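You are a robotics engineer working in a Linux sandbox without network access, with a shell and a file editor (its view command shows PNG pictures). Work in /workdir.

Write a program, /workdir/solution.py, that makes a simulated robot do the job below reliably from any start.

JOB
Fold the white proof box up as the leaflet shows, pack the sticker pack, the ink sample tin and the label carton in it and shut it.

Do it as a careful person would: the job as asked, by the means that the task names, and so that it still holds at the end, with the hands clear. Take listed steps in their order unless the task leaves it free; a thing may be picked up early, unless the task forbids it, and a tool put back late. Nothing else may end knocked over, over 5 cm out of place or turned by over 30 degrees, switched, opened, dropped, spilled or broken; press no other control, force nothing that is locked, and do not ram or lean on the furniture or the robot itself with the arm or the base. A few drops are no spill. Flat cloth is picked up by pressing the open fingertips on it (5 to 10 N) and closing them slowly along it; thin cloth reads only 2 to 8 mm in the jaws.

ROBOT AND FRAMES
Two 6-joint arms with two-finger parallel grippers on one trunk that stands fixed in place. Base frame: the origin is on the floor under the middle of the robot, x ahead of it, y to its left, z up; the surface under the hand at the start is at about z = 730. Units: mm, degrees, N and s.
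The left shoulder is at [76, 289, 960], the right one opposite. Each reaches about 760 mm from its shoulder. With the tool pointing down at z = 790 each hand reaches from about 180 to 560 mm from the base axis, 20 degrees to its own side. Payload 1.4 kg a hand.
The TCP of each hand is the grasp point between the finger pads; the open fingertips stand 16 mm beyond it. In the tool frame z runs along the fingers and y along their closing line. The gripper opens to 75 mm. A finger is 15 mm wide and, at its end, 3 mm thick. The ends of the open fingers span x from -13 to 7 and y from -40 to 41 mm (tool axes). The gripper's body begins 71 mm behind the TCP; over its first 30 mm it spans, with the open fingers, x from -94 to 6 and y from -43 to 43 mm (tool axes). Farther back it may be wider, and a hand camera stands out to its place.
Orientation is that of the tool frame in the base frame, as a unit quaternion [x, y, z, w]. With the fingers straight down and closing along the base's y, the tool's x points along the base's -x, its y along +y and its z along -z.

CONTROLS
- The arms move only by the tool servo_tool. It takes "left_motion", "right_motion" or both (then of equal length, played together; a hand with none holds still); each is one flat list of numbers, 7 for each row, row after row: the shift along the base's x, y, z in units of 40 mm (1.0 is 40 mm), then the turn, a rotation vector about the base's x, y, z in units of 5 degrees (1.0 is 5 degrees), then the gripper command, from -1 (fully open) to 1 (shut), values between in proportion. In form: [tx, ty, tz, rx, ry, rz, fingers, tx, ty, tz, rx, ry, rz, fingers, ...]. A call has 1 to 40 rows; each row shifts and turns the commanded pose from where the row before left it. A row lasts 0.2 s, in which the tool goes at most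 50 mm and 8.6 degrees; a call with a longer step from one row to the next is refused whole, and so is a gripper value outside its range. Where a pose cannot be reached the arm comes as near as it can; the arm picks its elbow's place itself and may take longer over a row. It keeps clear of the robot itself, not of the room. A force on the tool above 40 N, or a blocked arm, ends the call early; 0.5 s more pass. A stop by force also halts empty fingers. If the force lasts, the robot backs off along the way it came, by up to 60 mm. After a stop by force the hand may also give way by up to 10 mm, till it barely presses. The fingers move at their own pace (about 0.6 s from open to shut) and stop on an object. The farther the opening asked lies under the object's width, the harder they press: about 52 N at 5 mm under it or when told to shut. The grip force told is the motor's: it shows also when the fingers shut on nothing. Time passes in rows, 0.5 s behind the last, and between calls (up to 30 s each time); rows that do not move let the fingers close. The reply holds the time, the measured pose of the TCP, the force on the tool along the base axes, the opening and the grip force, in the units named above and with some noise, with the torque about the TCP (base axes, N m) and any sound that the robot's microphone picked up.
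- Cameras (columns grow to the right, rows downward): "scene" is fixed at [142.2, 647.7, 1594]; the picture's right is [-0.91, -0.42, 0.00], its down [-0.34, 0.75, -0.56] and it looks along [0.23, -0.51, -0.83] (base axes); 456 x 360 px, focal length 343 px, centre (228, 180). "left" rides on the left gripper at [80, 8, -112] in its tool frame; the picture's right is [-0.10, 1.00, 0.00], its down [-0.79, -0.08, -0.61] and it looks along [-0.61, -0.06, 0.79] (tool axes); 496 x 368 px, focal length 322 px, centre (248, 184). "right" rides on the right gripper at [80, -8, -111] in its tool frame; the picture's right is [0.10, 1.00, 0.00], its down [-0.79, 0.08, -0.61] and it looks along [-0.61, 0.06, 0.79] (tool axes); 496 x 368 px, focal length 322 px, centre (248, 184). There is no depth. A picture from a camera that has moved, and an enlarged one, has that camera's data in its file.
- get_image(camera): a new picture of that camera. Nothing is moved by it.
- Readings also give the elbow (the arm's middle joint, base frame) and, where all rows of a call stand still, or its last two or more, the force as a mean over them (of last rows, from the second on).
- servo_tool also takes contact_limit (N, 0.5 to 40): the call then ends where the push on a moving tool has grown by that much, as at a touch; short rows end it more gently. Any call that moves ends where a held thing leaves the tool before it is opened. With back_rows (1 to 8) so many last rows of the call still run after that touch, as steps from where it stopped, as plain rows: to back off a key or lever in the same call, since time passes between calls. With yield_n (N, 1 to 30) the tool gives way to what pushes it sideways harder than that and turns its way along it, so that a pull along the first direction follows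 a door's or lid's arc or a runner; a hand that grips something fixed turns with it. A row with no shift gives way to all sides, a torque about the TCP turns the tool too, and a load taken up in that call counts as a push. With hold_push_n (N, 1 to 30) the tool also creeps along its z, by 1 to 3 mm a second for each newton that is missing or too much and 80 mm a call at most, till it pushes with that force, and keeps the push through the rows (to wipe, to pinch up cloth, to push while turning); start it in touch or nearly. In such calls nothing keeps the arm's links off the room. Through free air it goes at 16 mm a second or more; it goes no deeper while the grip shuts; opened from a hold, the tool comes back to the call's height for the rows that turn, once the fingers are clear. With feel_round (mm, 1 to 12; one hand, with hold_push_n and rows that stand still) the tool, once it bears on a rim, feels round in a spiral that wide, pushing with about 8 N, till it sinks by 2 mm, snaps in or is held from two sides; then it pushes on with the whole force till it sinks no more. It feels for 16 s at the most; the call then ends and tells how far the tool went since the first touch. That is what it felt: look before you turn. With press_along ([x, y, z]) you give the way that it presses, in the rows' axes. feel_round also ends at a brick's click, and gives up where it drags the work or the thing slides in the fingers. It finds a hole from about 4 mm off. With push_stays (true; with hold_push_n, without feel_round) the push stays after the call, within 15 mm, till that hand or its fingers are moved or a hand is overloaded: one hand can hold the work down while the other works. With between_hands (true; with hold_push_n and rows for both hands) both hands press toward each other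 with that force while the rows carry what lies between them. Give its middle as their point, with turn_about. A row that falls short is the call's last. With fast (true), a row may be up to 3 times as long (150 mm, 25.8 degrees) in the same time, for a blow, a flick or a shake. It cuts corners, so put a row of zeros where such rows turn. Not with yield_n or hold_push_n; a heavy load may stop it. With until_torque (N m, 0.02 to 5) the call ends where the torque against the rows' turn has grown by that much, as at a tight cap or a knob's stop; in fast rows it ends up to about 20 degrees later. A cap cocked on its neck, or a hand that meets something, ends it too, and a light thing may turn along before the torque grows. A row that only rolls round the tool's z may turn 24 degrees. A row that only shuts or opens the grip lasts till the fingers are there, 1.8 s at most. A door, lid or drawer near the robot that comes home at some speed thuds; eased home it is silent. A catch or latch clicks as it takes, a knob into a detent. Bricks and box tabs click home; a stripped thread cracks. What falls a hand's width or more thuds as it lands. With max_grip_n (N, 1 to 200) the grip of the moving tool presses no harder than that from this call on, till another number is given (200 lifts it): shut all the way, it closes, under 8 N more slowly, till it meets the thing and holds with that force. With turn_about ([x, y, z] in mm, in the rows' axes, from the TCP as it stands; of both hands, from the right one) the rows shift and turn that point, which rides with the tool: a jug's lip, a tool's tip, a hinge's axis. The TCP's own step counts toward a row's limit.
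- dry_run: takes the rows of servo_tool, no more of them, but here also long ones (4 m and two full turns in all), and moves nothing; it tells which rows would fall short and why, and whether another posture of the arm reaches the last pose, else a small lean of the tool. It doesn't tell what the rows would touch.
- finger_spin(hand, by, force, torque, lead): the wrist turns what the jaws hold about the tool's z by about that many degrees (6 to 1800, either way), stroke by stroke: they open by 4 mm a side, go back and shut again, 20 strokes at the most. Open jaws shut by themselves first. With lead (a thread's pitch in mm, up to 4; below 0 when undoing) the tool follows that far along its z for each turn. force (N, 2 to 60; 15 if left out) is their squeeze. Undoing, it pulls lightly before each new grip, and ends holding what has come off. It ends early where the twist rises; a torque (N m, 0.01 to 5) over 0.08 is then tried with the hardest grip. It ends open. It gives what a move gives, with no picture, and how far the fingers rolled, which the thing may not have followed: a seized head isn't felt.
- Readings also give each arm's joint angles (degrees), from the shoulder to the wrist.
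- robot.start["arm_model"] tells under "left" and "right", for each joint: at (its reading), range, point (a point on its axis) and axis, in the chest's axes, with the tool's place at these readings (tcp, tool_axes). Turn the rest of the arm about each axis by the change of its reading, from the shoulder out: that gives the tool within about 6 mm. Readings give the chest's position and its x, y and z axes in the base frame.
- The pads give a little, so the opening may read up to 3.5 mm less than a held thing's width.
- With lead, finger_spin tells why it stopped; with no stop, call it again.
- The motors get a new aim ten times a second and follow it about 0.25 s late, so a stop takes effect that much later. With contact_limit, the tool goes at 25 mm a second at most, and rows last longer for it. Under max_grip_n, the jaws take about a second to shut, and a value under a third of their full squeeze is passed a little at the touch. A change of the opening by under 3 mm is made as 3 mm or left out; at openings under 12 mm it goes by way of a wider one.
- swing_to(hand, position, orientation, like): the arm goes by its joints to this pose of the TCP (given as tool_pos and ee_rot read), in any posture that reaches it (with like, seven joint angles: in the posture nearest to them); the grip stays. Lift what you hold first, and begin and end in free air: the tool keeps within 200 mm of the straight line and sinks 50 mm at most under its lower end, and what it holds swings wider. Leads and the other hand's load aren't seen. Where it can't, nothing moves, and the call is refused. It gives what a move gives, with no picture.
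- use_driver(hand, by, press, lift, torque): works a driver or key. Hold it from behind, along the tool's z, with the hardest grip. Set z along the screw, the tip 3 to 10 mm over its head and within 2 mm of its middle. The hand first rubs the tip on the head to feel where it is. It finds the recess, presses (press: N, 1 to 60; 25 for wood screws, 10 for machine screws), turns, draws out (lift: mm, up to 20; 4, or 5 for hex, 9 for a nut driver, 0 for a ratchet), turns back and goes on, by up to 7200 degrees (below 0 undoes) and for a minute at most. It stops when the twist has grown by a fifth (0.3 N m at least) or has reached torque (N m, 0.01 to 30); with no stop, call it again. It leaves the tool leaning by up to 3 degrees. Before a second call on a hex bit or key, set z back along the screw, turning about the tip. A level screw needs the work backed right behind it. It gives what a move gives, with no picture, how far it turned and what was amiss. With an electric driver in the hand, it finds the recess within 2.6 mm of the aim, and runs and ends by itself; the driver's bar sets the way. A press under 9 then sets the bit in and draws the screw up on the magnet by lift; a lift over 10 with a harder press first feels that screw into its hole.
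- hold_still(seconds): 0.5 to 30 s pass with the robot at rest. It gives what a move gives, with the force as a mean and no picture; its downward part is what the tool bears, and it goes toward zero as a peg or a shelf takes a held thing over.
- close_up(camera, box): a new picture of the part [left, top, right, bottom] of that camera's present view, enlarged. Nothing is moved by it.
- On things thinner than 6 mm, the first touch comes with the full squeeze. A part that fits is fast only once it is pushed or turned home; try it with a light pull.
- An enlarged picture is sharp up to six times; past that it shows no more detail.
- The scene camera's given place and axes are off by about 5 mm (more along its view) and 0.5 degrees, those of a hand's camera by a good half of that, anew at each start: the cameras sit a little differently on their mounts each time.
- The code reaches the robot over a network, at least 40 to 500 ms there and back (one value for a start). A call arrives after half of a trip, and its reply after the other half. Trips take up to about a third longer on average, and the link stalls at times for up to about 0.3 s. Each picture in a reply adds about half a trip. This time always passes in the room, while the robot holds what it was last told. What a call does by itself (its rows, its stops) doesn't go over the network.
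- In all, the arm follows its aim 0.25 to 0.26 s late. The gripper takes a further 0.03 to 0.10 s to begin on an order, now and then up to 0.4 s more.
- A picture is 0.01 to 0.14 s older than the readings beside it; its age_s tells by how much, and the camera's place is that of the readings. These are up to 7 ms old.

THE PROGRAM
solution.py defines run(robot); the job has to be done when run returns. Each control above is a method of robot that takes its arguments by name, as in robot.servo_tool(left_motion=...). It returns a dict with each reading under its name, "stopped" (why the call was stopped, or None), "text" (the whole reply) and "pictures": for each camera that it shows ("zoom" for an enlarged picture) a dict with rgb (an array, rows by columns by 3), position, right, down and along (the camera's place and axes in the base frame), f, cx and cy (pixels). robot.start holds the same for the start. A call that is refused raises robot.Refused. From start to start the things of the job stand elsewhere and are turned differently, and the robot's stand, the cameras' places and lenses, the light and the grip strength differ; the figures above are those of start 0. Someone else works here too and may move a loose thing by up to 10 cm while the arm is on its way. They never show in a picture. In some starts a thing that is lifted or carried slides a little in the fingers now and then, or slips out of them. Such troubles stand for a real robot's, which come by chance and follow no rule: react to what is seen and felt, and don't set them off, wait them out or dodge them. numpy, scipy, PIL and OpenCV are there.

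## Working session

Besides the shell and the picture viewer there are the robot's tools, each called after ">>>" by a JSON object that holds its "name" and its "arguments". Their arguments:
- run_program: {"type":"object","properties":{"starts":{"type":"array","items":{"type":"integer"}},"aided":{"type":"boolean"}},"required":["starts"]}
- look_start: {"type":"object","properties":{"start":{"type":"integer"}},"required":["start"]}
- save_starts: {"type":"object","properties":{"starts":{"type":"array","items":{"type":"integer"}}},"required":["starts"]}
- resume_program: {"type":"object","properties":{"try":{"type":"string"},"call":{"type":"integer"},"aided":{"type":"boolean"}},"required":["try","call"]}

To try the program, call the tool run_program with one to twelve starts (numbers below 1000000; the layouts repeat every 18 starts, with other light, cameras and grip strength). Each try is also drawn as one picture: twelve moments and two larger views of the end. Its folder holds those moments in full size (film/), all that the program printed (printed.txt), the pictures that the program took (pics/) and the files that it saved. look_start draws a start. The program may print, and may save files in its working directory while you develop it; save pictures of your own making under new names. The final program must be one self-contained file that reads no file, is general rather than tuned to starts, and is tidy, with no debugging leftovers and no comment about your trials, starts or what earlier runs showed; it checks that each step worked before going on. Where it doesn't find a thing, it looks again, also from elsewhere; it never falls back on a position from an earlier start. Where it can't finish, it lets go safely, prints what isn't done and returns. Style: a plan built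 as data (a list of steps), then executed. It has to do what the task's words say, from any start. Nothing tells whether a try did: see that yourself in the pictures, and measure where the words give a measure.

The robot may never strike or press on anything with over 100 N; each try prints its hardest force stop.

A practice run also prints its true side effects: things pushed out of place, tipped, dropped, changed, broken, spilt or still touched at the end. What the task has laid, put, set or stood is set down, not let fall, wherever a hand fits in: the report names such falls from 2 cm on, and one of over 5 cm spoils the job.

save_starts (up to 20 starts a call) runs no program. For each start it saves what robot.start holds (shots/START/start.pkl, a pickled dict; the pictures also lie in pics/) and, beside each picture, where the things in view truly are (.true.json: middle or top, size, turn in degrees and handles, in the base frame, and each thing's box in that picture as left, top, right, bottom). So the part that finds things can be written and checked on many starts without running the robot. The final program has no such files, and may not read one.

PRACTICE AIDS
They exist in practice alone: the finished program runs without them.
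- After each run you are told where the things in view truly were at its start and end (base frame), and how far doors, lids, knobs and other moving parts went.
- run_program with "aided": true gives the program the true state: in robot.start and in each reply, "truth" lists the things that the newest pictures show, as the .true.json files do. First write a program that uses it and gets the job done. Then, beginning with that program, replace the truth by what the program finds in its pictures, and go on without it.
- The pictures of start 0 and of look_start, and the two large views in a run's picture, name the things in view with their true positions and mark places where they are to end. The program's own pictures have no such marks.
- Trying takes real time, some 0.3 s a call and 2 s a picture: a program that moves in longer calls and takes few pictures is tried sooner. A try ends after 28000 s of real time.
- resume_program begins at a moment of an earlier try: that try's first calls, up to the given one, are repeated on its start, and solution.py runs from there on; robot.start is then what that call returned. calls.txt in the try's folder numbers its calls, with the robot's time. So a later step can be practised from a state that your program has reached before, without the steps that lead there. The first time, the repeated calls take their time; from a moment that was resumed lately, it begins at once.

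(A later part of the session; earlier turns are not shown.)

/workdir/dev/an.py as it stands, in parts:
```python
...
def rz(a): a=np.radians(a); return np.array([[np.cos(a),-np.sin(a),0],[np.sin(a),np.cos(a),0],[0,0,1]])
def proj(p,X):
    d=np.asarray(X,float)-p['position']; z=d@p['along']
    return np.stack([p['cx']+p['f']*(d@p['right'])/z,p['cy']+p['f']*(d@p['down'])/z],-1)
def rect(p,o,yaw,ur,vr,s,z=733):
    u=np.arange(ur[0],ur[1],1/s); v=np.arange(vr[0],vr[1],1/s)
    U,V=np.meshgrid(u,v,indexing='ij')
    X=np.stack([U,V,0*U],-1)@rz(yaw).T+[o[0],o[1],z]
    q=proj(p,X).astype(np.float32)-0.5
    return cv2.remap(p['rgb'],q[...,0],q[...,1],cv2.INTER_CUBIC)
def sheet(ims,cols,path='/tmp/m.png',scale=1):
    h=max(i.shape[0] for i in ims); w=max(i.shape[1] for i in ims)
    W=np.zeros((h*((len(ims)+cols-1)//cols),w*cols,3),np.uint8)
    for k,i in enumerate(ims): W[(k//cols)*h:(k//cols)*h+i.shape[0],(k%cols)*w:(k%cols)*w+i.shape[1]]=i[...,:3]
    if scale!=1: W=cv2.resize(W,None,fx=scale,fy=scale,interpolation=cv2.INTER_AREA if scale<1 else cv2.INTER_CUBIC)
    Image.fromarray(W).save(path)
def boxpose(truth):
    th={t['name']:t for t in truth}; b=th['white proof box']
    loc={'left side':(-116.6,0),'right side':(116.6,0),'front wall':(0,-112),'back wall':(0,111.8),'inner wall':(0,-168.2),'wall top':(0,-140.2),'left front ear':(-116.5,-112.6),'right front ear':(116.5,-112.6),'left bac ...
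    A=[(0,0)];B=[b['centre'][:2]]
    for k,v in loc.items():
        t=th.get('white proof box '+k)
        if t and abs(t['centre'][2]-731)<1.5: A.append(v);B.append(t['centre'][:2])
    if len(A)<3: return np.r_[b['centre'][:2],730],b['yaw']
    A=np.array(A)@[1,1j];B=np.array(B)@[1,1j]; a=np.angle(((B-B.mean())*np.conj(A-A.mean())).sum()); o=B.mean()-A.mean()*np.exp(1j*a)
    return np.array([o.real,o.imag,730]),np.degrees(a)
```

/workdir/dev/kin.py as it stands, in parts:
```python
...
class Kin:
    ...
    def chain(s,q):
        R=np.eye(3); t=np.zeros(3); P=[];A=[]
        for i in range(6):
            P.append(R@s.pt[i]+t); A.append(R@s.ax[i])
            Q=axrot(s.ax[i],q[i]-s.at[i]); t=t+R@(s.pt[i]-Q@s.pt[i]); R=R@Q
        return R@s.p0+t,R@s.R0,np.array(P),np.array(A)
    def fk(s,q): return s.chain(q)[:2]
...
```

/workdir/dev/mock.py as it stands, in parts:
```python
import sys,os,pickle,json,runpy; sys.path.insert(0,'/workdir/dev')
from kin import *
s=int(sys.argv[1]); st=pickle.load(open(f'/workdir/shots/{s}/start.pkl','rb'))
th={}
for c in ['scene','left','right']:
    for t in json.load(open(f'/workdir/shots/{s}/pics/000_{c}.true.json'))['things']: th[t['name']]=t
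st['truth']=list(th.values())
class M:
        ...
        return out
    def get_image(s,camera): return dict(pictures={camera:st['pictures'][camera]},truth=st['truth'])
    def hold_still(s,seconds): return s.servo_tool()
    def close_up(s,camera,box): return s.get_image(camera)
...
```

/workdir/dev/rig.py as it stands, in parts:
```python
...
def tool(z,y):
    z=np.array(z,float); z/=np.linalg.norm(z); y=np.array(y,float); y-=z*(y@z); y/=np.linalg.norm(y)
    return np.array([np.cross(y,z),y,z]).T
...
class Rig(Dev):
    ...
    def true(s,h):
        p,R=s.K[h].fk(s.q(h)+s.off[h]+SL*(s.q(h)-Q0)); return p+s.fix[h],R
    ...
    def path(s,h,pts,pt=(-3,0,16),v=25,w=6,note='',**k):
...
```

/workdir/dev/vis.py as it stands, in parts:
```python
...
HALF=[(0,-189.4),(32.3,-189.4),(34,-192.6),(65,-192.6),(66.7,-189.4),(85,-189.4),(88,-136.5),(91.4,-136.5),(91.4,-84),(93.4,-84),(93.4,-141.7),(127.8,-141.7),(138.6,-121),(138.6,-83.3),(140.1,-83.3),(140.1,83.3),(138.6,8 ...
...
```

View /tmp/m.png

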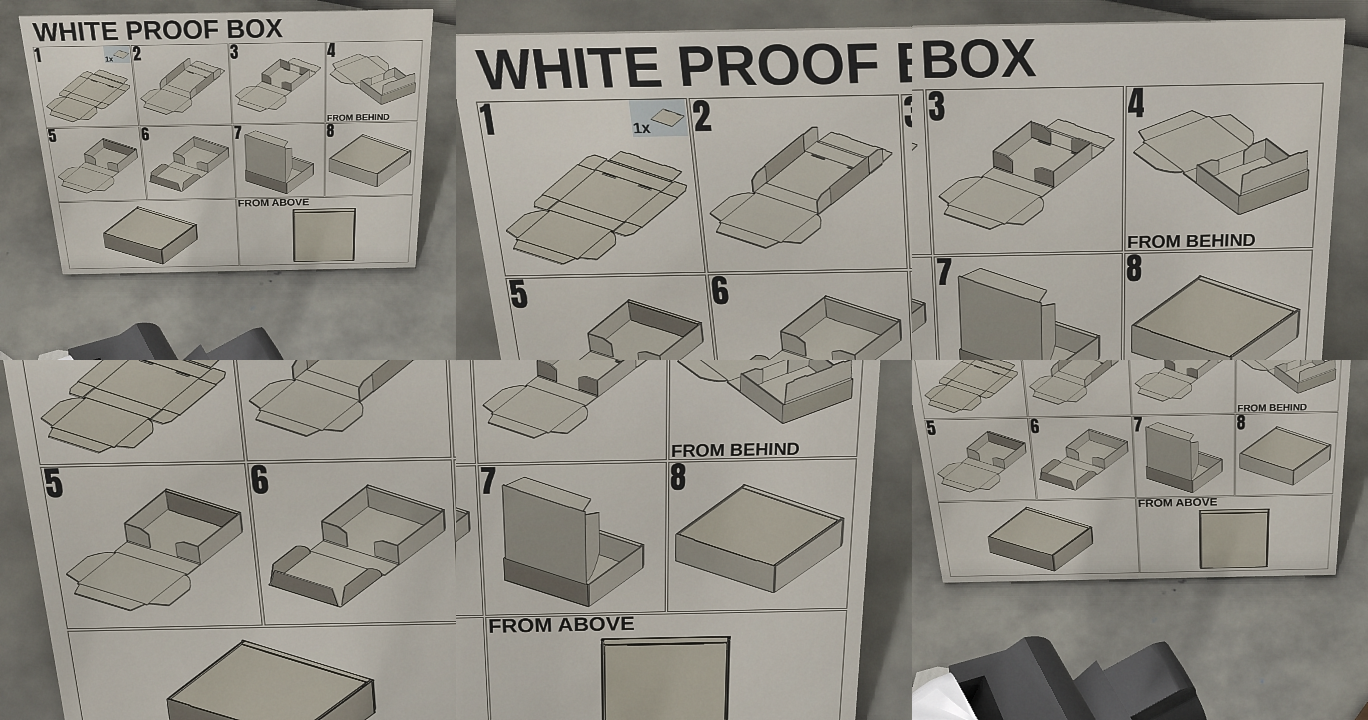

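```bash
cd /workdir; cat > /tmp/top.py <<'E'
import sys; sys.path.insert(0,'/workdir/dev')
from an import *
from vis import HALF
ims=[]
for s in range(18):
    st=pickle.load(open(f'/workdir/shots/{s}/start.pkl','rb')); th={}
    for c in ['scene','left','right']:
        for t in json.load(open(f'/workdir/shots/{s}/pics/000_{c}.true.json'))['things']: th[t['name']]=t
    p=st['pictures']['scene']; p={k:(np.array(v) if k!='rgb' else v) for k,v in p.items()}
    k=.3
    im=rect(p,(0,0),0,(0,1000),(-500,700),k,730)[::-1,::-1].copy()
    def P(x,y): return (int((700-y)*k),int((1000-x)*k))
    b=th['white proof box']; H=np.array(HALF); H=np.r_[H,H[::-1]*[-1,1]]@rz(b['yaw'])[:2,:2].T+b['centre'][:2]
    cv2.polylines(im,[np.array([P(*x) for x in H])],True,(255,0,255),1)
    if 'proofs board' in th:
        b=th['proofs board']; H=np.array([[70,140],[-70,140],[-70,-140],[70,-140]])@rz(b['yaw'])[:2,:2].T+b['centre'][:2]
        cv2.polylines(im,[np.array([P(*x) for x in H])],True,(255,255,0),1)
    for y in (300,-300): cv2.circle(im,P(60,y),4,(255,0,0),-1); cv2.circle(im,P(60,y),int(500*k),(0,255,255),1)
    cv2.putText(im,str(s),(4,24),0,.8,(255,255,0),2); ims.append(im)
sheet(ims,5)
E
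python3 /tmp/top.py
```

```text
(no output)
```

View /tmp/m.png

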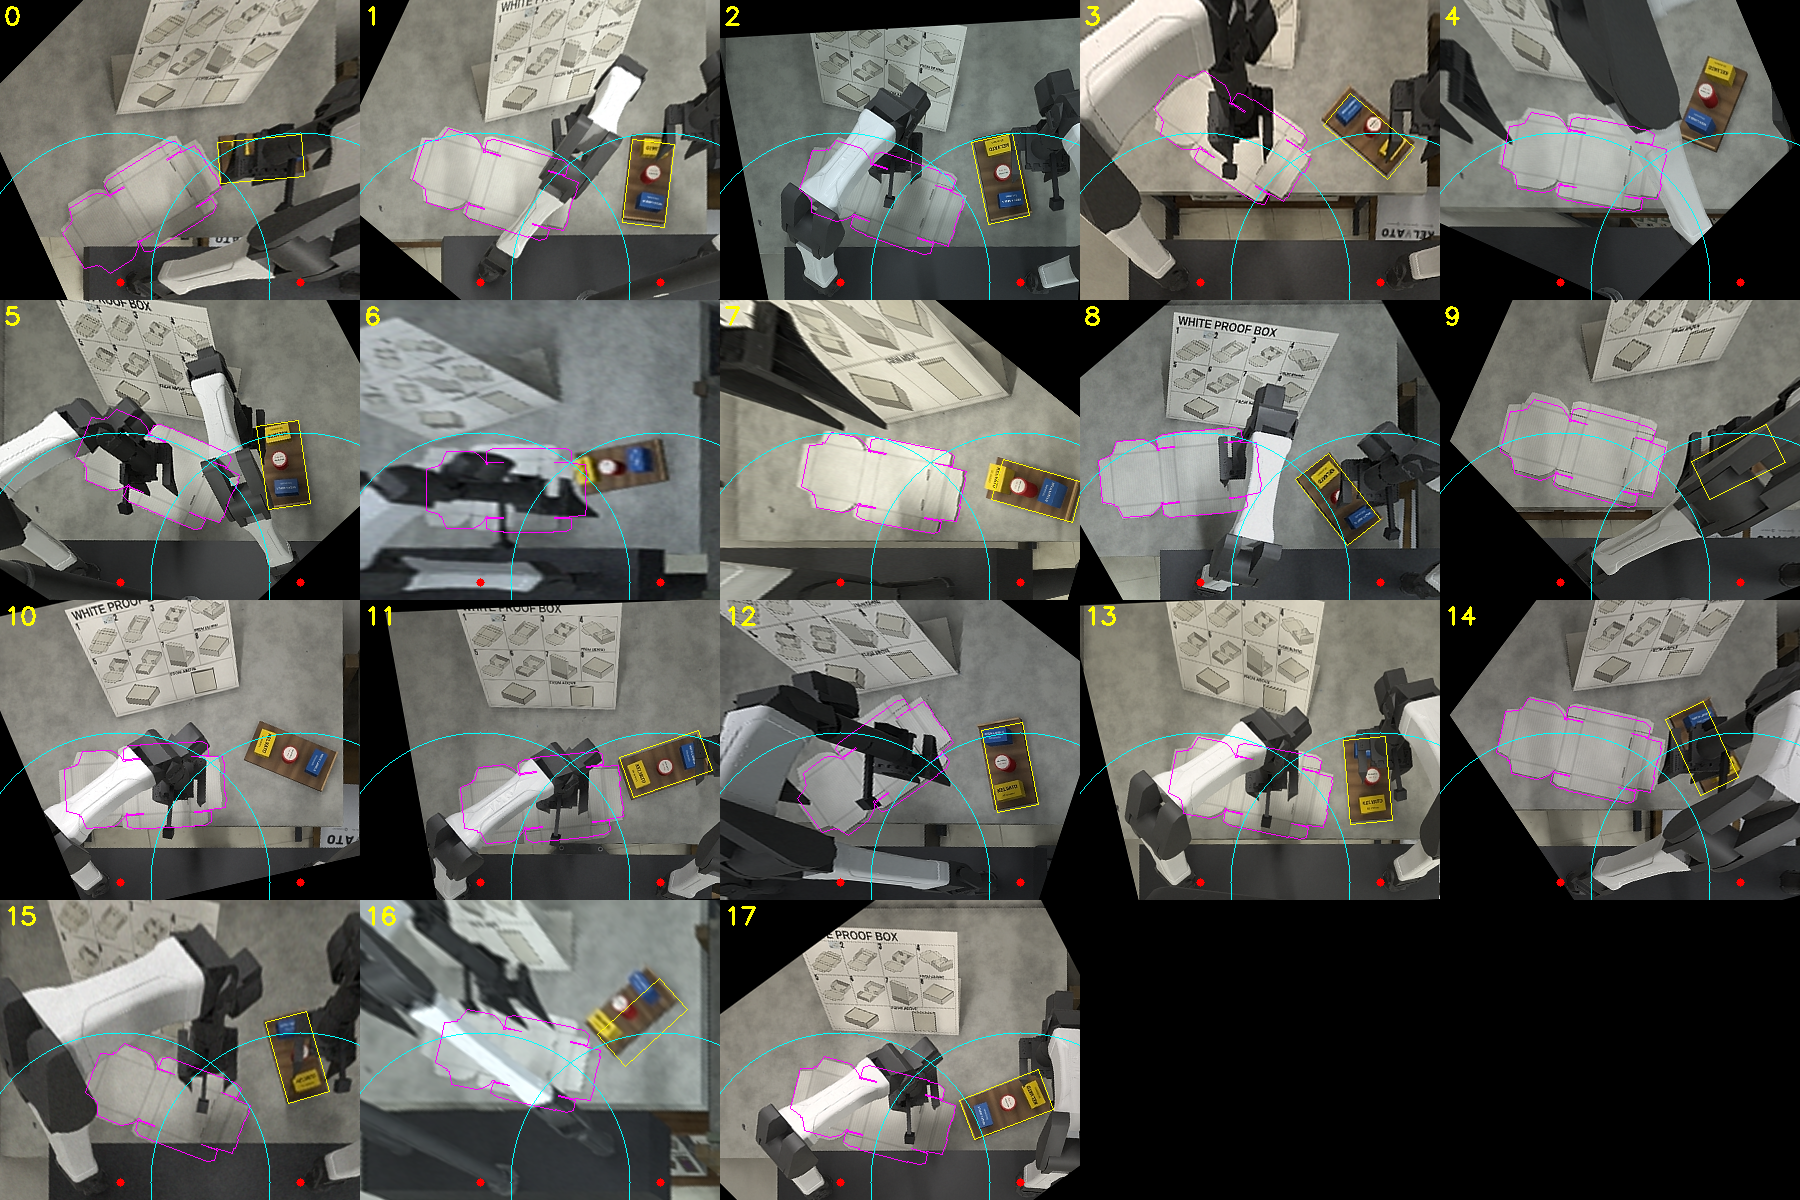

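```bash
cd /workdir; python3 - <<'E'
import pickle,glob,numpy as np
np.set_printoptions(precision=2,suppress=True,linewidth=200)
for f in sorted(glob.glob('runs/*/hist.pkl')):
    H=pickle.load(open(f,'rb'))
    if len(H)<8: continue
    H=[x for x in H if x[0]=='left']
    qc=np.array([x[1] for x in H]); q=np.array([x[2] for x in H]); F=np.array([x[3] for x in H])
    d=np.r_[np.zeros((1,6)),np.diff(qc,axis=0)]; e=q-qc; ok=np.linalg.norm(F,axis=1)<7
    print(f,len(H),ok.sum())
    for nm,m in (('+',d>1),('-',d<-1)):
        print('  ',nm,np.array([np.median(e[ok&m[:,j],j]) if (ok&m[:,j]).any() else np.nan for j in range(6)]),np.array([np.std(e[ok&m[:,j],j]) if (ok&m[:,j]).any() else np.nan for j in range(6)]))
E
cat runs/024_start13/solution.py | head -60; cat runs/022_start13/solution.py | head -50
```

```text
runs/021_start13/hist.pkl 29 10
   + [  nan -0.58   nan -0.55   nan   nan] [ nan 0.27  nan 0.61  nan  nan]
   - [0.08 0.81 0.3   nan 0.23 0.33] [0.05 0.33 0.37  nan 0.11 0.01]
runs/022_start13/hist.pkl 44 18
   + [  nan -0.7    nan -0.04  0.57  0.22] [ nan 0.21  nan 0.28 0.2  0.  ]
   - [ 0.18  0.85  0.15 -0.56  0.21  0.22] [0.08 0.49 0.52 0.48 0.1  0.42]
runs/023_start13/hist.pkl 26 26
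   + [-6.05 -0.64 -7.44  0.19 -0.05 -3.01] [ 1.48  3.89 13.3   7.26  0.29  3.97]
   - [ 0.07  5.55 -1.83  6.86  2.81 -1.18] [0.66 2.94 4.13 5.01 2.61 0.71]
runs/024_start13/hist.pkl 33 29
   + [-0.22  0.12 -1.24 -0.21 -0.15  0.06] [0.11 0.34 0.6  0.37 0.27 0.13]
   - [ 0.05  0.71 -0.24  1.44  0.35  0.09] [0.05 0.63 0.47 0.74 0.23 0.09]
runs/025_start9/hist.pkl 55 21
   + [-0.1  -0.52 -0.28 -0.76 -0.19 -0.05] [0.07 0.08 0.27 0.28 0.25 0.07]
   - [ 0.19  0.57  0.55 -0.47  0.21  0.29] [0.14 0.18 0.3  0.33 0.04 0.04]
runs/026_start13/hist.pkl 12 4
   + [  nan -1.77   nan  0.4  -0.56   nan] [ nan 0.    nan 0.06 0.    nan]
   - [ 0.21 -0.51 -0.12  1.81 -0.06  0.22] [0.   0.4  0.35 0.   0.   0.02]
runs/027_start13/hist.pkl 48 48
   + [ 0.03 -1.8  -0.81 -0.29 -0.31  0.14] [0.13 0.31 0.4  0.4  0.2  0.08]
   - [ 0.24 -1.59  0.32  1.11 -0.2   0.29] [0.1  0.89 0.55 0.53 0.1  0.16]
import sys,os,traceback
sys.path.insert(0,'/workdir/dev')
from rig import *
def run(robot):
    d=Rig(robot,13)
    try: go(d)
    except Exception: log(traceback.format_exc()[-300:])
    finally: d.save()
def go(d):
    d.o=np.array([310,78,730.]); d.yaw=-13; d.B=rz(-13)
    h='left'; R0=tool([0,-.1,-1],[1,0,0]); v=20
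    W=lambda:d.last[h+'_gripper_width']
    def st(n): log('      ',n,d.tip(h,(-3,-W()/2,16)),d.tip(h,(-3,W()/2,16)),d.last[h+'_gripper_force'],W(),d.B.T@d.last[h+'_contact_force'],d.B.T@d.last[h+'_wrist_torque'])
    a0=28
    for top in (90,115,140):
        t=min(17,90-a0); R=rv(0,t,0)@R0; e=91.5+49*np.cos(np.radians(a0))
        B=(-3,25,16); d.to(h,[e+12,v,60],R,1-50/37.5,pt=B,note='q'); d.to(h,[e-2,v,1],pt=B,note='q'); st('down')
        p=d.tip(h)
        for w in (35,22,12,0):
            d.to(h,[p[0],v,2+w/2*np.sin(np.radians(t))+6*(w<15)],g=1-w/37.5,n=4,max_grip_n=40,note='q'); st(w)
        d.look(h); p=d.tip(h)
        for a in range(90,top+1,25):
            d.to(h,[p[0],v,8],rv(0,90-a,0)@R0,note='q'); st(a)
        d.look(h); d.to(h,[p[0],v,8],R0,note='q'); d.look(h)
        d.to(h,[p[0]+10,v,12],g=-1,n=4,note='q');  d.to(h,[p[0]+10,v,70],note='q'); d.look(h); d.setbox(); a0=d.ang['RS']
import sys,os,traceback
sys.path.insert(0,'/workdir/dev')
from rig import *
def run(robot):
    d=Rig(robot,13)
    try: go(d)
    except Exception: log(traceback.format_exc()[-300:])
    finally: d.save()
def go(d):
    h='left'
    R0=tool([0,-.1,-1],[1,0,0])
    W=lambda:d.last[h+'_gripper_width']
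    def st(n): log('      ',n,d.tip(h,(-3,-W()/2,16)),d.tip(h,(-3,W()/2,16)),d.last[h+'_gripper_force'],W(),d.B.T@d.last[h+'_contact_force'])
    for t0,F,tilts in ((-2.3,10,(6,12)),(-2,10,(8,16)),(-2,12,(15,30)),(-2,14,(15,30,42)),(-2,14,(20,35,50)),(-2,14,(20,35,50))):
        R=rv(0,-t0,0)@R0; A=(-3,-37.5,16); B=(-3,37.5,16); v=30
        Wr=[(A,[0,0,-22]),(B,[0,0,-4])]
        d.to(h,[72,v,50],R,-1,pt=A,note='q'); d.path(h,[([72,v,2],),([72,v,0],None,None,None,Wr)],pt=A,v=10,note='q'); st('down')
        r=d.to(h,[72,v,0],g=1,n=10,pt=A,max_grip_n=F,note='q',F=Wr); st('shut')
        p=d.tip(h,(-3,-W()/2,16))
        for a in tilts:
            A=(-3,-W()/2,16); B=(-3,W()/2,16); f=4+a*.15
            r=d.to(h,[p[0],v,0],rv(0,-a,0)@R0,pt=A,w=4,note='q',F=[(A,[0,0,-26]),(B,[0,0,f])]); st(a)
            if W()<25: break
        d.look(h); A=(-3,-37.5,16)
        d.to(h,[p[0]-10,v,8],g=-1,pt=A,n=3,note='q'); d.to(h,[p[0]-10,v,50],rv(0,-10,0)@R0,pt=A,note='q'); d.look(h); d.setbox()
```

```bash
cd /workdir; python3 - <<'E'
import pickle,sys,numpy as np
sys.path.insert(0,'dev')
from kin import *
np.set_printoptions(precision=3,suppress=True,linewidth=200)
for s in (13,9):
  st=pickle.load(open(f'shots/{s}/start.pkl','rb'))
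  for h in ('left','right'):
    K=Kin(st,h); p,R,P,A=K.chain(np.array([0,0,90,0,90,0.]))
    print(s,h,'tcp',p,'\n',R.T,'\n',np.c_[P,A,K.lim])
    if s==13 and h=='left': print(st['arm_model'][h])
rec=pickle.load(open('runs/024_start13/rec.pkl','rb')); K=Kin(pickle.load(open('shots/13/start.pkl','rb')),'left')
for r in rec[:8]:
    s=r['state']; p,R=K.fk(np.array(s['left_joint angles'])[J]); print(p-s['left_tool_pos'],np.degrees(Rot.from_matrix(R@Rot.from_quat(s['left_ee_rot']).as_matrix().T).as_rotvec()))
print(s['text'])
E
```

```text
13 left tcp [ 565.303  300.015 1240.052] 
 [[ 0. -0. -1.]
 [ 0.  1. -0.]
 [ 1. -0.  0.]] 
 [[  60.     300.     919.1      0.       0.      -1.    -148.     173.   ]
 [  79.945  299.969  960.       0.       1.       0.     -88.     118.   ]
 [  79.928  300.003 1224.048    0.       1.      -0.       2.     175.   ]
 [ 324.961  299.938 1284.013    0.       1.      -0.     -88.      88.   ]
 [ 398.932  300.02  1323.538   -0.       0.       1.       2.     178.   ]
 [ 434.264  299.986 1284.042   -1.       0.      -0.    -118.     118.   ]]
{'at': [46.13, 21.07, 0.0, 87.73, 70.81, 90.29, 45.92], 'range': [[-148.0, 173.0], [-88.0, 118.0], [0.0, 0.0], [2.0, 175.0], [-88.0, 88.0], [2.0, 178.0], [-118.0, 118.0]], 'point': [[60.0, 300.0, -40.9], [73.8, 285.6, 0.0], [73.8, 285.6, 0.0], [139.6, 217.2, 246.4], [313.7, 36.0, 224.2], [341.5, 7.2, 150.5], [314.4, 35.6, 114.9]], 'axis': [[0.0, 0.0, -1.0], [0.7209, 0.693, 0.0], [0.0, 0.0, 0.0], [0.7209, 0.693, 0.0], [0.7209, 0.693, 0.0], [0.693, -0.7209, 0.0069], [-0.0084, 0.0015, 1.0]], 'slides': [False, False, False, False, False, False, False], 'tcp': [271.5, 35.6, -16.5], 'tool_axes': [[-1.0, 0.0036, -0.0084], [0.0036, 1.0, -0.0014], [0.0084, -0.0015, -1.0]]}
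13 right tcp [ 565.249 -299.976 1240.151] 
 [[ 0.  0. -1.]
 [-0.  1.  0.]
 [ 1.  0.  0.]] 
 [[  60.    -300.     919.1      0.       0.       1.    -148.     173.   ]
 [  79.99  -299.977  960.      -0.       1.       0.     -88.     118.   ]
 [  79.972 -299.95  1223.969   -0.       1.       0.       2.     175.   ]
 [ 324.922 -299.979 1284.035   -0.       1.      -0.     -88.      88.   ]
 [ 398.949 -299.974 1323.604    0.       0.      -1.       2.     178.   ]
 [ 434.227 -300.014 1284.104    1.       0.       0.    -118.     118.   ]]
9 left tcp [ 565.275  299.975 1239.91 ] 
 [[-0.  0. -1.]
 [ 0.  1.  0.]
 [ 1. -0. -0.]] 
 [[  60.     300.     919.1      0.       0.      -1.    -148.     173.   ]
 [  80.012  299.949  960.       0.       1.       0.     -88.     118.   ]
 [  80.01   300.035 1224.017    0.       1.      -0.       2.     175.   ]
 [ 325.039  300.001 1283.965    0.       1.      -0.     -88.      88.   ]
 [ 399.064  300.028 1323.428    0.       0.       1.       2.     178.   ]
 [ 434.345  300.004 1283.952   -1.       0.       0.    -118.     118.   ]]
9 right tcp [ 565.241 -300.003 1240.056] 
 [[-0.  0. -1.]
 [ 0.  1.  0.]
 [ 1. -0. -0.]] 
 [[  60.    -300.     919.1      0.       0.       1.    -148.     173.   ]
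 [  79.961 -299.98   960.       0.       1.       0.     -88.     118.   ]
 [  79.932 -300.009 1223.998    0.       1.       0.       2.     175.   ]
 [ 324.946 -300.01  1283.985    0.       1.       0.     -88.      88.   ]
 [ 398.918 -300.045 1323.465   -0.       0.      -1.       2.     178.   ]
 [ 434.248 -299.974 1283.991    1.      -0.      -0.    -118.     118.   ]]
[-0.014 -0.238 -0.44 ] [-0.005  0.019  0.025]
[ 0.169 -0.143 -0.162] [-0.035 -0.114  0.024]
[ 0.369 -0.143 -0.062] [-0.035 -0.114  0.024]
[-0.139 -0.197 -0.063] [ 0.054 -0.077  0.007]
[-0.199  0.248 -0.16 ] [ 0.13   0.041 -0.051]
[ 0.114 -0.159 -0.026] [ 0.001  0.001 -0.046]
[ 0.079 -0.337  0.202] [-0.096 -0.014 -0.013]
[ 0.131  0.215 -0.124] [0.045 0.008 0.102]
time: 147.2
left_tool_pos: [410.5, 73.2, 809.6]
left_ee_rot: [0.783, 0.619, -0.047, 0.037]
left_contact_force: [-0.3, 0.0, -1.3]
left_wrist_torque: [-0.01, -0.04, 0.0]
left_gripper_width: 74.9
left_gripper_force: 0.0
left_joint angles: [35.9, 41.1, 0.0, 87.3, 49.0, 83.7, -67.2]
left_elbow: [217.0, 185.9, 1159.0]
right_tool_pos: [321.1, -230.3, 942.9]
right_ee_rot: [0.001, 1.0, 0.004, 0.003]
right_contact_force: [-0.2, 0.0, 0.1]
right_wrist_torque: [0.0, -0.02, 0.03]
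right_gripper_width: 74.9
right_gripper_force: 0.0
right_joint angles: [12.6, 9.0, 0.0, 103.3, 67.3, 89.6, 12.7]
right_elbow: [120.0, -287.0, 1221.1]
left joints allow a turn about the tool's z of: [50.0, -190.0]
chest position: [-0.1, -0.2, 960.0]
chest axes: [[1.0, 0.0, 0.0], [0.0, 1.0, 0.0], [0.0, 0.0, 1.0]]
```

```bash
mkdir -p /workdir/dev/old && cd /workdir/dev && cp *.py old/ && cat > core.py <<'E'
import numpy as np
from scipy.spatial.transform import Rotation as Rot

X, Y, Z = np.eye(3)
TABLE = 730.0


class Trouble(Exception):
    """A step cannot be done as planned."""


def vec(*a):
    return np.array(a, float)


def unit(v):
    return v / np.linalg.norm(v)


def turn(axis, deg):
    t = np.radians(deg)
    x, y, z = axis
    k = np.array([[0, -z, y], [z, 0, -x], [-y, x, 0]])
    return np.eye(3) + np.sin(t) * k + (1 - np.cos(t)) * k @ k


def rotvec(R):
    return np.degrees(Rot.from_matrix(R).as_rotvec())


def from_rotvec(v):
    n = np.linalg.norm(v)
    return turn(v / n, n) if n > 1e-9 else np.eye(3)


def wrap(deg):
    return (deg + 180) % 360 - 180


class Frame:
    """A place and axes; maps local points to the frame's parent."""

    def __init__(self, p=(0, 0, 0), R=np.eye(3)):
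        self.p, self.R = np.array(p, float), R

    def __call__(self, pts):
        return np.asarray(pts, float) @ self.R.T + self.p

    def __mul__(self, other):
        return Frame(self(other.p), self.R @ other.R)

    def inv(self):
        return Frame(-self.R.T @ self.p, self.R.T)


def planar(x, y, yaw, z=TABLE):
    return Frame((x, y, z), turn(Z, yaw))


def about(point, axis, deg):
    R = turn(axis, deg)
    return Frame(point - R @ point, R)


# ---------------------------------------------------------------- arms

JOINTS = [0, 1, 3, 4, 5, 6]
STIFFNESS = vec(80, 80, 80, 10, 10, 10)          # N m per radian
FRICTION = vec(.15, .6, .4, .5, .2, .1)          # degrees by which a moving joint trails
SAG = vec(-.15, -.27, -.89, -1.1, .14, 0) / 50   # unread bending per degree of posture
SAG_ZERO = vec(40, 20, 95, 55, 90, 0)
STRETCHED = vec(0, 0, 90, 0, 90, 0)


class Chain:
    """Forward and inverse kinematics of one arm as its motors read it."""

    def __init__(self, start, hand):
        m = start['arm_model'][hand]
        chest = vec(0, 0, 960)
        self.at = np.array(m['at'])[JOINTS]
        self.range = np.array(m['range'])[JOINTS]
        self.points = np.array(m['point'])[JOINTS] + chest
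        self.axes = np.array([unit(np.array(a)) for a in np.array(m['axis'])[JOINTS]])
        self.tool = Frame(m['tcp'] + chest, Rot.from_matrix(np.array(m['tool_axes']).T).as_matrix())
        self.tool, self.points, self.axes = self.links(STRETCHED)
        self.at, self.axes = STRETCHED, np.round(self.axes)
        self.wrist = self.tool.inv()(vec(self.points[4, 0], *self.points[5, 1:]))

    def links(self, q):
        """The tool's frame, and each joint's point and axis."""
        F, points, axes = Frame(), [], []
        for p, a, d in zip(self.points, self.axes, q - self.at):
            points.append(F(p))
            axes.append(F.R @ a)
            F = F * about(p, a, d)
        return F * self.tool, np.array(points), np.array(axes)

    def solve(self, T):
        """Joint angles for a tool frame, and how many degrees they keep from their limits."""
        P, A = self.points, self.axes
        w = T(self.wrist) - P[0]
        az = np.arctan2(w[1], w[0])
        M = turn(Z, -np.degrees(az)) @ T.R @ self.tool.R.T
        pitch, side, roll = np.arctan2(-M[2, 0], M[0, 0]), np.arcsin(np.clip(M[1, 0], -1, 1)), np.arctan2(-M[1, 2], M[1, 1])
        plane = (P[:, 0] - P[0, 0]) + 1j * (P[:, 2] - P[0, 2])
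        upper, fore = plane[2] - plane[1], plane[3] - plane[2]
        d = np.hypot(w[0], w[1]) + 1j * w[2] - (P[4, 0] - P[3, 0]) * np.exp(-1j * pitch) - plane[1]
        c = (abs(d) ** 2 + abs(upper) ** 2 - abs(fore) ** 2) / (2 * abs(d) * abs(upper))
        elbow = abs(upper) * np.exp(1j * (np.angle(d) + np.arccos(np.clip(c, -1, 1))))
        q2, q23 = -np.angle(elbow / upper), -np.angle((d - elbow) / fore)
        q = STRETCHED + wrap(np.degrees([az * A[0, 2], q2, q23 - q2, pitch - q23, side * A[4, 2], roll * A[5, 0]]))
        stretch = (abs(upper) + abs(fore) - abs(d) - 4) / 2
        return q, min((q - self.range[:, 0]).min(), (self.range[:, 1] - q).min(), stretch)


class Way:
    """One leg of a motion: where the tool goes, its opening, and the forces it is to put on things there."""

    def __init__(self, tool=None, width=None, push=(), rows=None, speed=25, by_joints=False):
        self.tool, self.width, self.push, self.rows, self.speed, self.by_joints = tool, width, push, rows, speed, by_joints


class Arm:
    """One arm: its true pose from the readings, and rows that make up for its soft, sticky joints."""

    def __init__(self, start, hand):
        self.hand, self.chain = hand, Chain(start, hand)
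        self.error = np.zeros(9)        # joint offsets and shift of the arm's foot, learnt from pictures
        self.bias, self.friction, self.slide = np.zeros(6), FRICTION.copy(), np.zeros(6)
        self.read(start)
        self.width = self.opening
        self.resync()

    def read(self, reply):
        h = self.hand
        self.q = np.array(reply[h + '_joint angles'])[JOINTS]
        self.told = Frame(reply[h + '_tool_pos'], Rot.from_quat(reply[h + '_ee_rot']).as_matrix())
        self.opening, self.force = reply[h + '_gripper_width'], np.array(reply[h + '_contact_force'])
        self.torque, self.squeeze = np.array(reply[h + '_wrist_torque']), reply[h + '_gripper_force']

    def resync(self):
        """After a stop the robot's aim is where the tool stands."""
        self.command, self.goal, self.wrench = self.told, self.q.copy(), np.zeros(6)
        self.slide = np.zeros(6)

    def true(self, q=None, error=None):
        q, e = self.q if q is None else q, self.error if error is None else error
        T = self.chain.links(q + e[:6] + SAG * (q - SAG_ZERO))[0]
        return Frame(T.p + e[6:], T.R)

    def solve(self, T):
        q, _ = self.chain.solve(Frame(T.p - self.error[6:], T.R))
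        q = (q - self.error[:6] + SAG * SAG_ZERO) / (1 + SAG)
        return q, min(_, (q - self.chain.range[:, 0]).min(), (self.chain.range[:, 1] - q).min())

    def rows(self, ways):
        out = []
        for way in ways:
            q0, T0, w0 = self.goal, self.true(self.goal), self.wrench
            T1 = T0 if way.tool is None else way.tool
            q1, w1 = self.solve(T1)[0], np.zeros(6)
            for at, force in way.push:
                w1 += np.r_[force, np.cross(T1.R @ at, force)]
            swing = rotvec(T1.R @ T0.R.T)
            n = way.rows or int(np.ceil(max(1, np.linalg.norm(T1.p - T0.p) / way.speed, np.linalg.norm(swing) / min(7.5, way.speed / 4),
                                            np.linalg.norm((w1 - w0)[:3]) / 6)))
            if way.width is not None:
                self.width = way.width
            for f in np.arange(1, n + 1) / n:
                q, margin = (q0 + f * (q1 - q0), 9) if way.by_joints else self.solve(
                    Frame(T0.p + f * (T1.p - T0.p), from_rotvec(f * swing) @ T0.R))
                if margin < 0:
                    raise Trouble(f'the {self.hand} hand does not reach')
                out += self.step(q, w0 + f * (w1 - w0))
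        return out

    def step(self, q, wrench):
        self.slide = np.clip(self.slide + (q - self.goal) / .15, -1, 1)
        self.goal, self.wrench = q, wrench
        T, P, A = self.chain.links(q)
        load = np.degrees((np.cross(A, T.p - P) @ wrench[:3] + A @ wrench[3:]) / 1000 / STIFFNESS)
        T = self.chain.links(np.clip(q + self.bias + self.friction * self.slide + load, *(self.chain.range + (.5, -.5)).T))[0]
        shift, swing = T.p - self.command.p, rotvec(T.R @ self.command.R.T)
        n = int(np.ceil(max(1, np.linalg.norm(shift) / 49, np.linalg.norm(swing) / 8.4)))
        self.command = T
        return [[*shift / 40 / n, *swing / 5 / n, float(np.clip(1 - self.width / 37.5, -1, 1))]] * n

    def learn(self):
        """After a free move: take the joints' miss into their bias and friction, and go on from where they are."""
        miss = np.clip(self.q - self.goal, -2, 2)
        moving = np.abs(self.slide) > .9
        self.bias -= .7 * miss * moving
        self.friction = np.clip(self.friction - .15 * miss * self.slide * moving, .3 * FRICTION, 3 * FRICTION)
        self.goal = self.q.copy()


def tip(side=0, width=0):
    """The end of a finger (side 1 or -1), or the point between both, in the tool frame."""
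    return vec(-3, side * width / 2, 16)


def placed(R, at, point=tip()):
    """The tool frame with axes R that has its given point at a place."""
    return Frame(at - R @ point, R)


# ---------------------------------------------------------------- the box

MID = 1.5
HINGES = {  # panel: parent, point of the crease in the flat blank, way out from it, length
    'left side': (None, (-91.5, 0), (-1, 0), 48.6),
    'right side': (None, (91.5, 0), (1, 0), 48.6),
    'left front ear': ('left side', (-116, -83.2), (0, -1), 58.5),
    'right front ear': ('right side', (116, -83.2), (0, -1), 58.5),
    'left back ear': ('left side', (-116, 83.2), (0, 1), 56.8),
    'right back ear': ('right side', (116, 83.2), (0, 1), 56.8),
    'front wall': (None, (0, -86.6), (0, -1), 50.1),
    'wall top': ('front wall', (0, -136.7), (0, -1), 6.7),
    'inner wall': ('wall top', (0, -143.4), (0, -1), 46),
    'back wall': (None, (0, 86.5), (0, 1), 49.9),
    'lid': ('back wall', (0, 136.4), (0, 1), 163.1),
    'lid flap': ('lid', (0, 299.5), (0, 1), 40.7),
    'left lid wing': ('lid', (-86.8, 232), (-1, 0), 41.2),
    'right lid wing': ('lid', (86.8, 232), (1, 0), 41.2),
}


class Box:
    """Where the blank lies and how far each crease is folded."""

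    def __init__(self, x=0, y=0, yaw=0):
        self.pose = vec(x, y, yaw)
        self.angle = dict.fromkeys(HINGES, 0.0)

    def frame(self):
        return planar(*self.pose)

    def panel(self, name):
        """Maps the flat blank's points of a panel to where they are."""
        if name is None:
            return self.frame()
        parent, at, out, _ = HINGES[name]
        return self.panel(parent) * about(vec(*at, MID), np.cross(vec(*out, 0), Z), self.angle[name])

    def crease(self, name):
        """On the parent's underside: x out over the crease, y along it, z to the inner face."""
        parent, at, out, _ = HINGES[name]
        out = vec(*out, 0)
        return self.panel(parent) * Frame((*at, 0), np.array([out, np.cross(Z, out), Z]).T)
E
cat > devjob.py <<'E'
"""development scaffolding: logging, truth, checkpoints"""
import os,pickle,traceback,copy
from core import *
from an import boxpose
np.set_printoptions(precision=1,suppress=True,linewidth=200)
LOG=open('log.txt','w')
def log(*a): print(*a,file=LOG,flush=True)
SHORT={'left side':'LS','right side':'RS','front wall':'FW','wall top':'WT','inner wall':'IW','back wall':'BW','lid':'LID','lid flap':'FL','left lid wing':'LW','right lid wing':'RW','left front ear':'LFE','right front ear':'RFE','left back ear':'LBE','right back ear':'RBE'}
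CAL={k:np.array(v[:9]) for k,v in pickle.load(open('/workdir/dev/cal2.pkl','rb')).items()}
class Counted:
    def __init__(s,r): s.r=r; s.n=0; s.start=r.start; s.Refused=getattr(r,'Refused',Exception)
    def __getattr__(s,k):
        f=getattr(s.r,k)
        def g(**a): s.n+=1; return f(**a)
        return g
class Aided:
    def setup(s,robot,start,resume=None):
        s.robot=Counted(robot); s.rec=[]; s.truth={}
        if resume:
            d=pickle.load(open(f'/workdir/runs/{resume[0]}/state_{resume[1]}.pkl','rb')); s.__dict__.update(d); s.robot.n=resume[1]; return
        st=robot.start
        s.arms={h:Arm(st,h) for h in('left','right')}
        for h,a in s.arms.items(): a.error=CAL[start,h].copy()
        s.box=Box(); s.scene={k:np.array(v) for k,v in st['pictures']['scene'].items()}; s.take(st['truth'])
    def take(s,truth):
        th={t['name']:t for t in truth}; s.truth.update(th)
        if 'white proof box' in th:
            o,yaw=boxpose(truth); s.box.pose=vec(o[0],o[1],yaw)
        for k in HINGES:
            if 'white proof box '+k in th: s.box.angle[k]=th['white proof box '+k]['now']
        return th
    def look(s,c='scene',at=(0,0,20),size=380,note=''):
        if c=='scene':
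            from an import proj
            p=s.scene; P=s.box.frame()(at); q=proj(p,P); k=size/2*p['f']/np.linalg.norm(P-p['position'])
            r=s.robot.close_up(camera='scene',box=[int(max(0,q[0]-k*1.27)),int(max(0,q[1]-k)),int(min(456,q[0]+k*1.27)),int(min(360,q[1]+k))])
        else: r=s.robot.get_image(camera=c)
        th=s.take(r['truth'])
        s.rec.append(dict(cam=c,pic=list(r['pictures'].values())[0],q={h:a.q.copy() for h,a in s.arms.items()},w={h:a.opening for h,a in s.arms.items()},truth=r['truth'],box=copy.deepcopy(s.box)))
        b=th.get('white proof box',{})
        log(f'  pic{len(s.rec)-1} {note}',s.box.pose,'tilt',b.get('tilt'),' '.join(f"{v}={s.box.angle[k]:.0f}{'' if 'white proof box '+k in th else '?'}" for k,v in SHORT.items() if abs(s.box.angle[k])>.5))
    def mark(s,note=''):
        pickle.dump({k:v for k,v in s.__dict__.items() if k not in('robot','rec')},open(f'state_{s.robot.n}.pkl','wb')); log('== call',s.robot.n,note)
    def st(s,arm,F,note='',pt=None):
        T=F.inv()*arm.true()
        log('   ',note,T(tip() if pt is None else pt),'w',arm.opening,'sq',arm.squeeze,'F',F.R.T@arm.force,'M',np.round(F.R.T@arm.torque*100))
    def heard(s,reply):
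        ex=[l[:160] for l in reply['text'].split('\n') if l and not l.startswith(('time','left_','right_','chest','left joints allow','right joints allow','stops so'))]
        if ex or reply['stopped']: log('  !!',s.robot.n,reply['stopped'],*ex)
def drive(cls,robot,start,fn,resume=None):
    j=cls(); j.setup(robot,start,resume)
    try: fn(j)
    except Exception: log(traceback.format_exc()[-700:])
    finally: pickle.dump(j.rec,open('rec.pkl','wb'))
E
cat > /tmp/t.py <<'E'
import sys,pickle,time; sys.path.insert(0,'/workdir/dev')
from core import *
st=pickle.load(open('/workdir/shots/13/start.pkl','rb'))
rng=np.random.default_rng(0)
for h in('left','right'):
    a=Arm(st,h); a.error=rng.normal(size=9); print(a.chain.links(a.q)[0].p-a.told.p, a.chain.wrist)
    t=time.time(); m=0
    for i in range(300):
        q=vec(30,30,90,40,90,0)+rng.uniform(-1,1,6)*[50,30,50,40,60,110]; q2,mg=a.solve(a.true(q)); m=max(m,np.abs(q2-q).max())
    print(m,(time.time()-t)/300)
E
python3 /tmp/t.py
```

```text
[ 0.28613136  0.12884293 -0.06282839] [-4.40055669e+01 -3.44822811e-02 -1.66367247e+02]
0.03058197422637221 0.00014847119649251302
[-0.03990852  0.35160481  0.26287754] [-4.39868498e+01 -1.76788276e-02 -1.66291146e+02]
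0.06235959806916469 0.00014828602472941082
```

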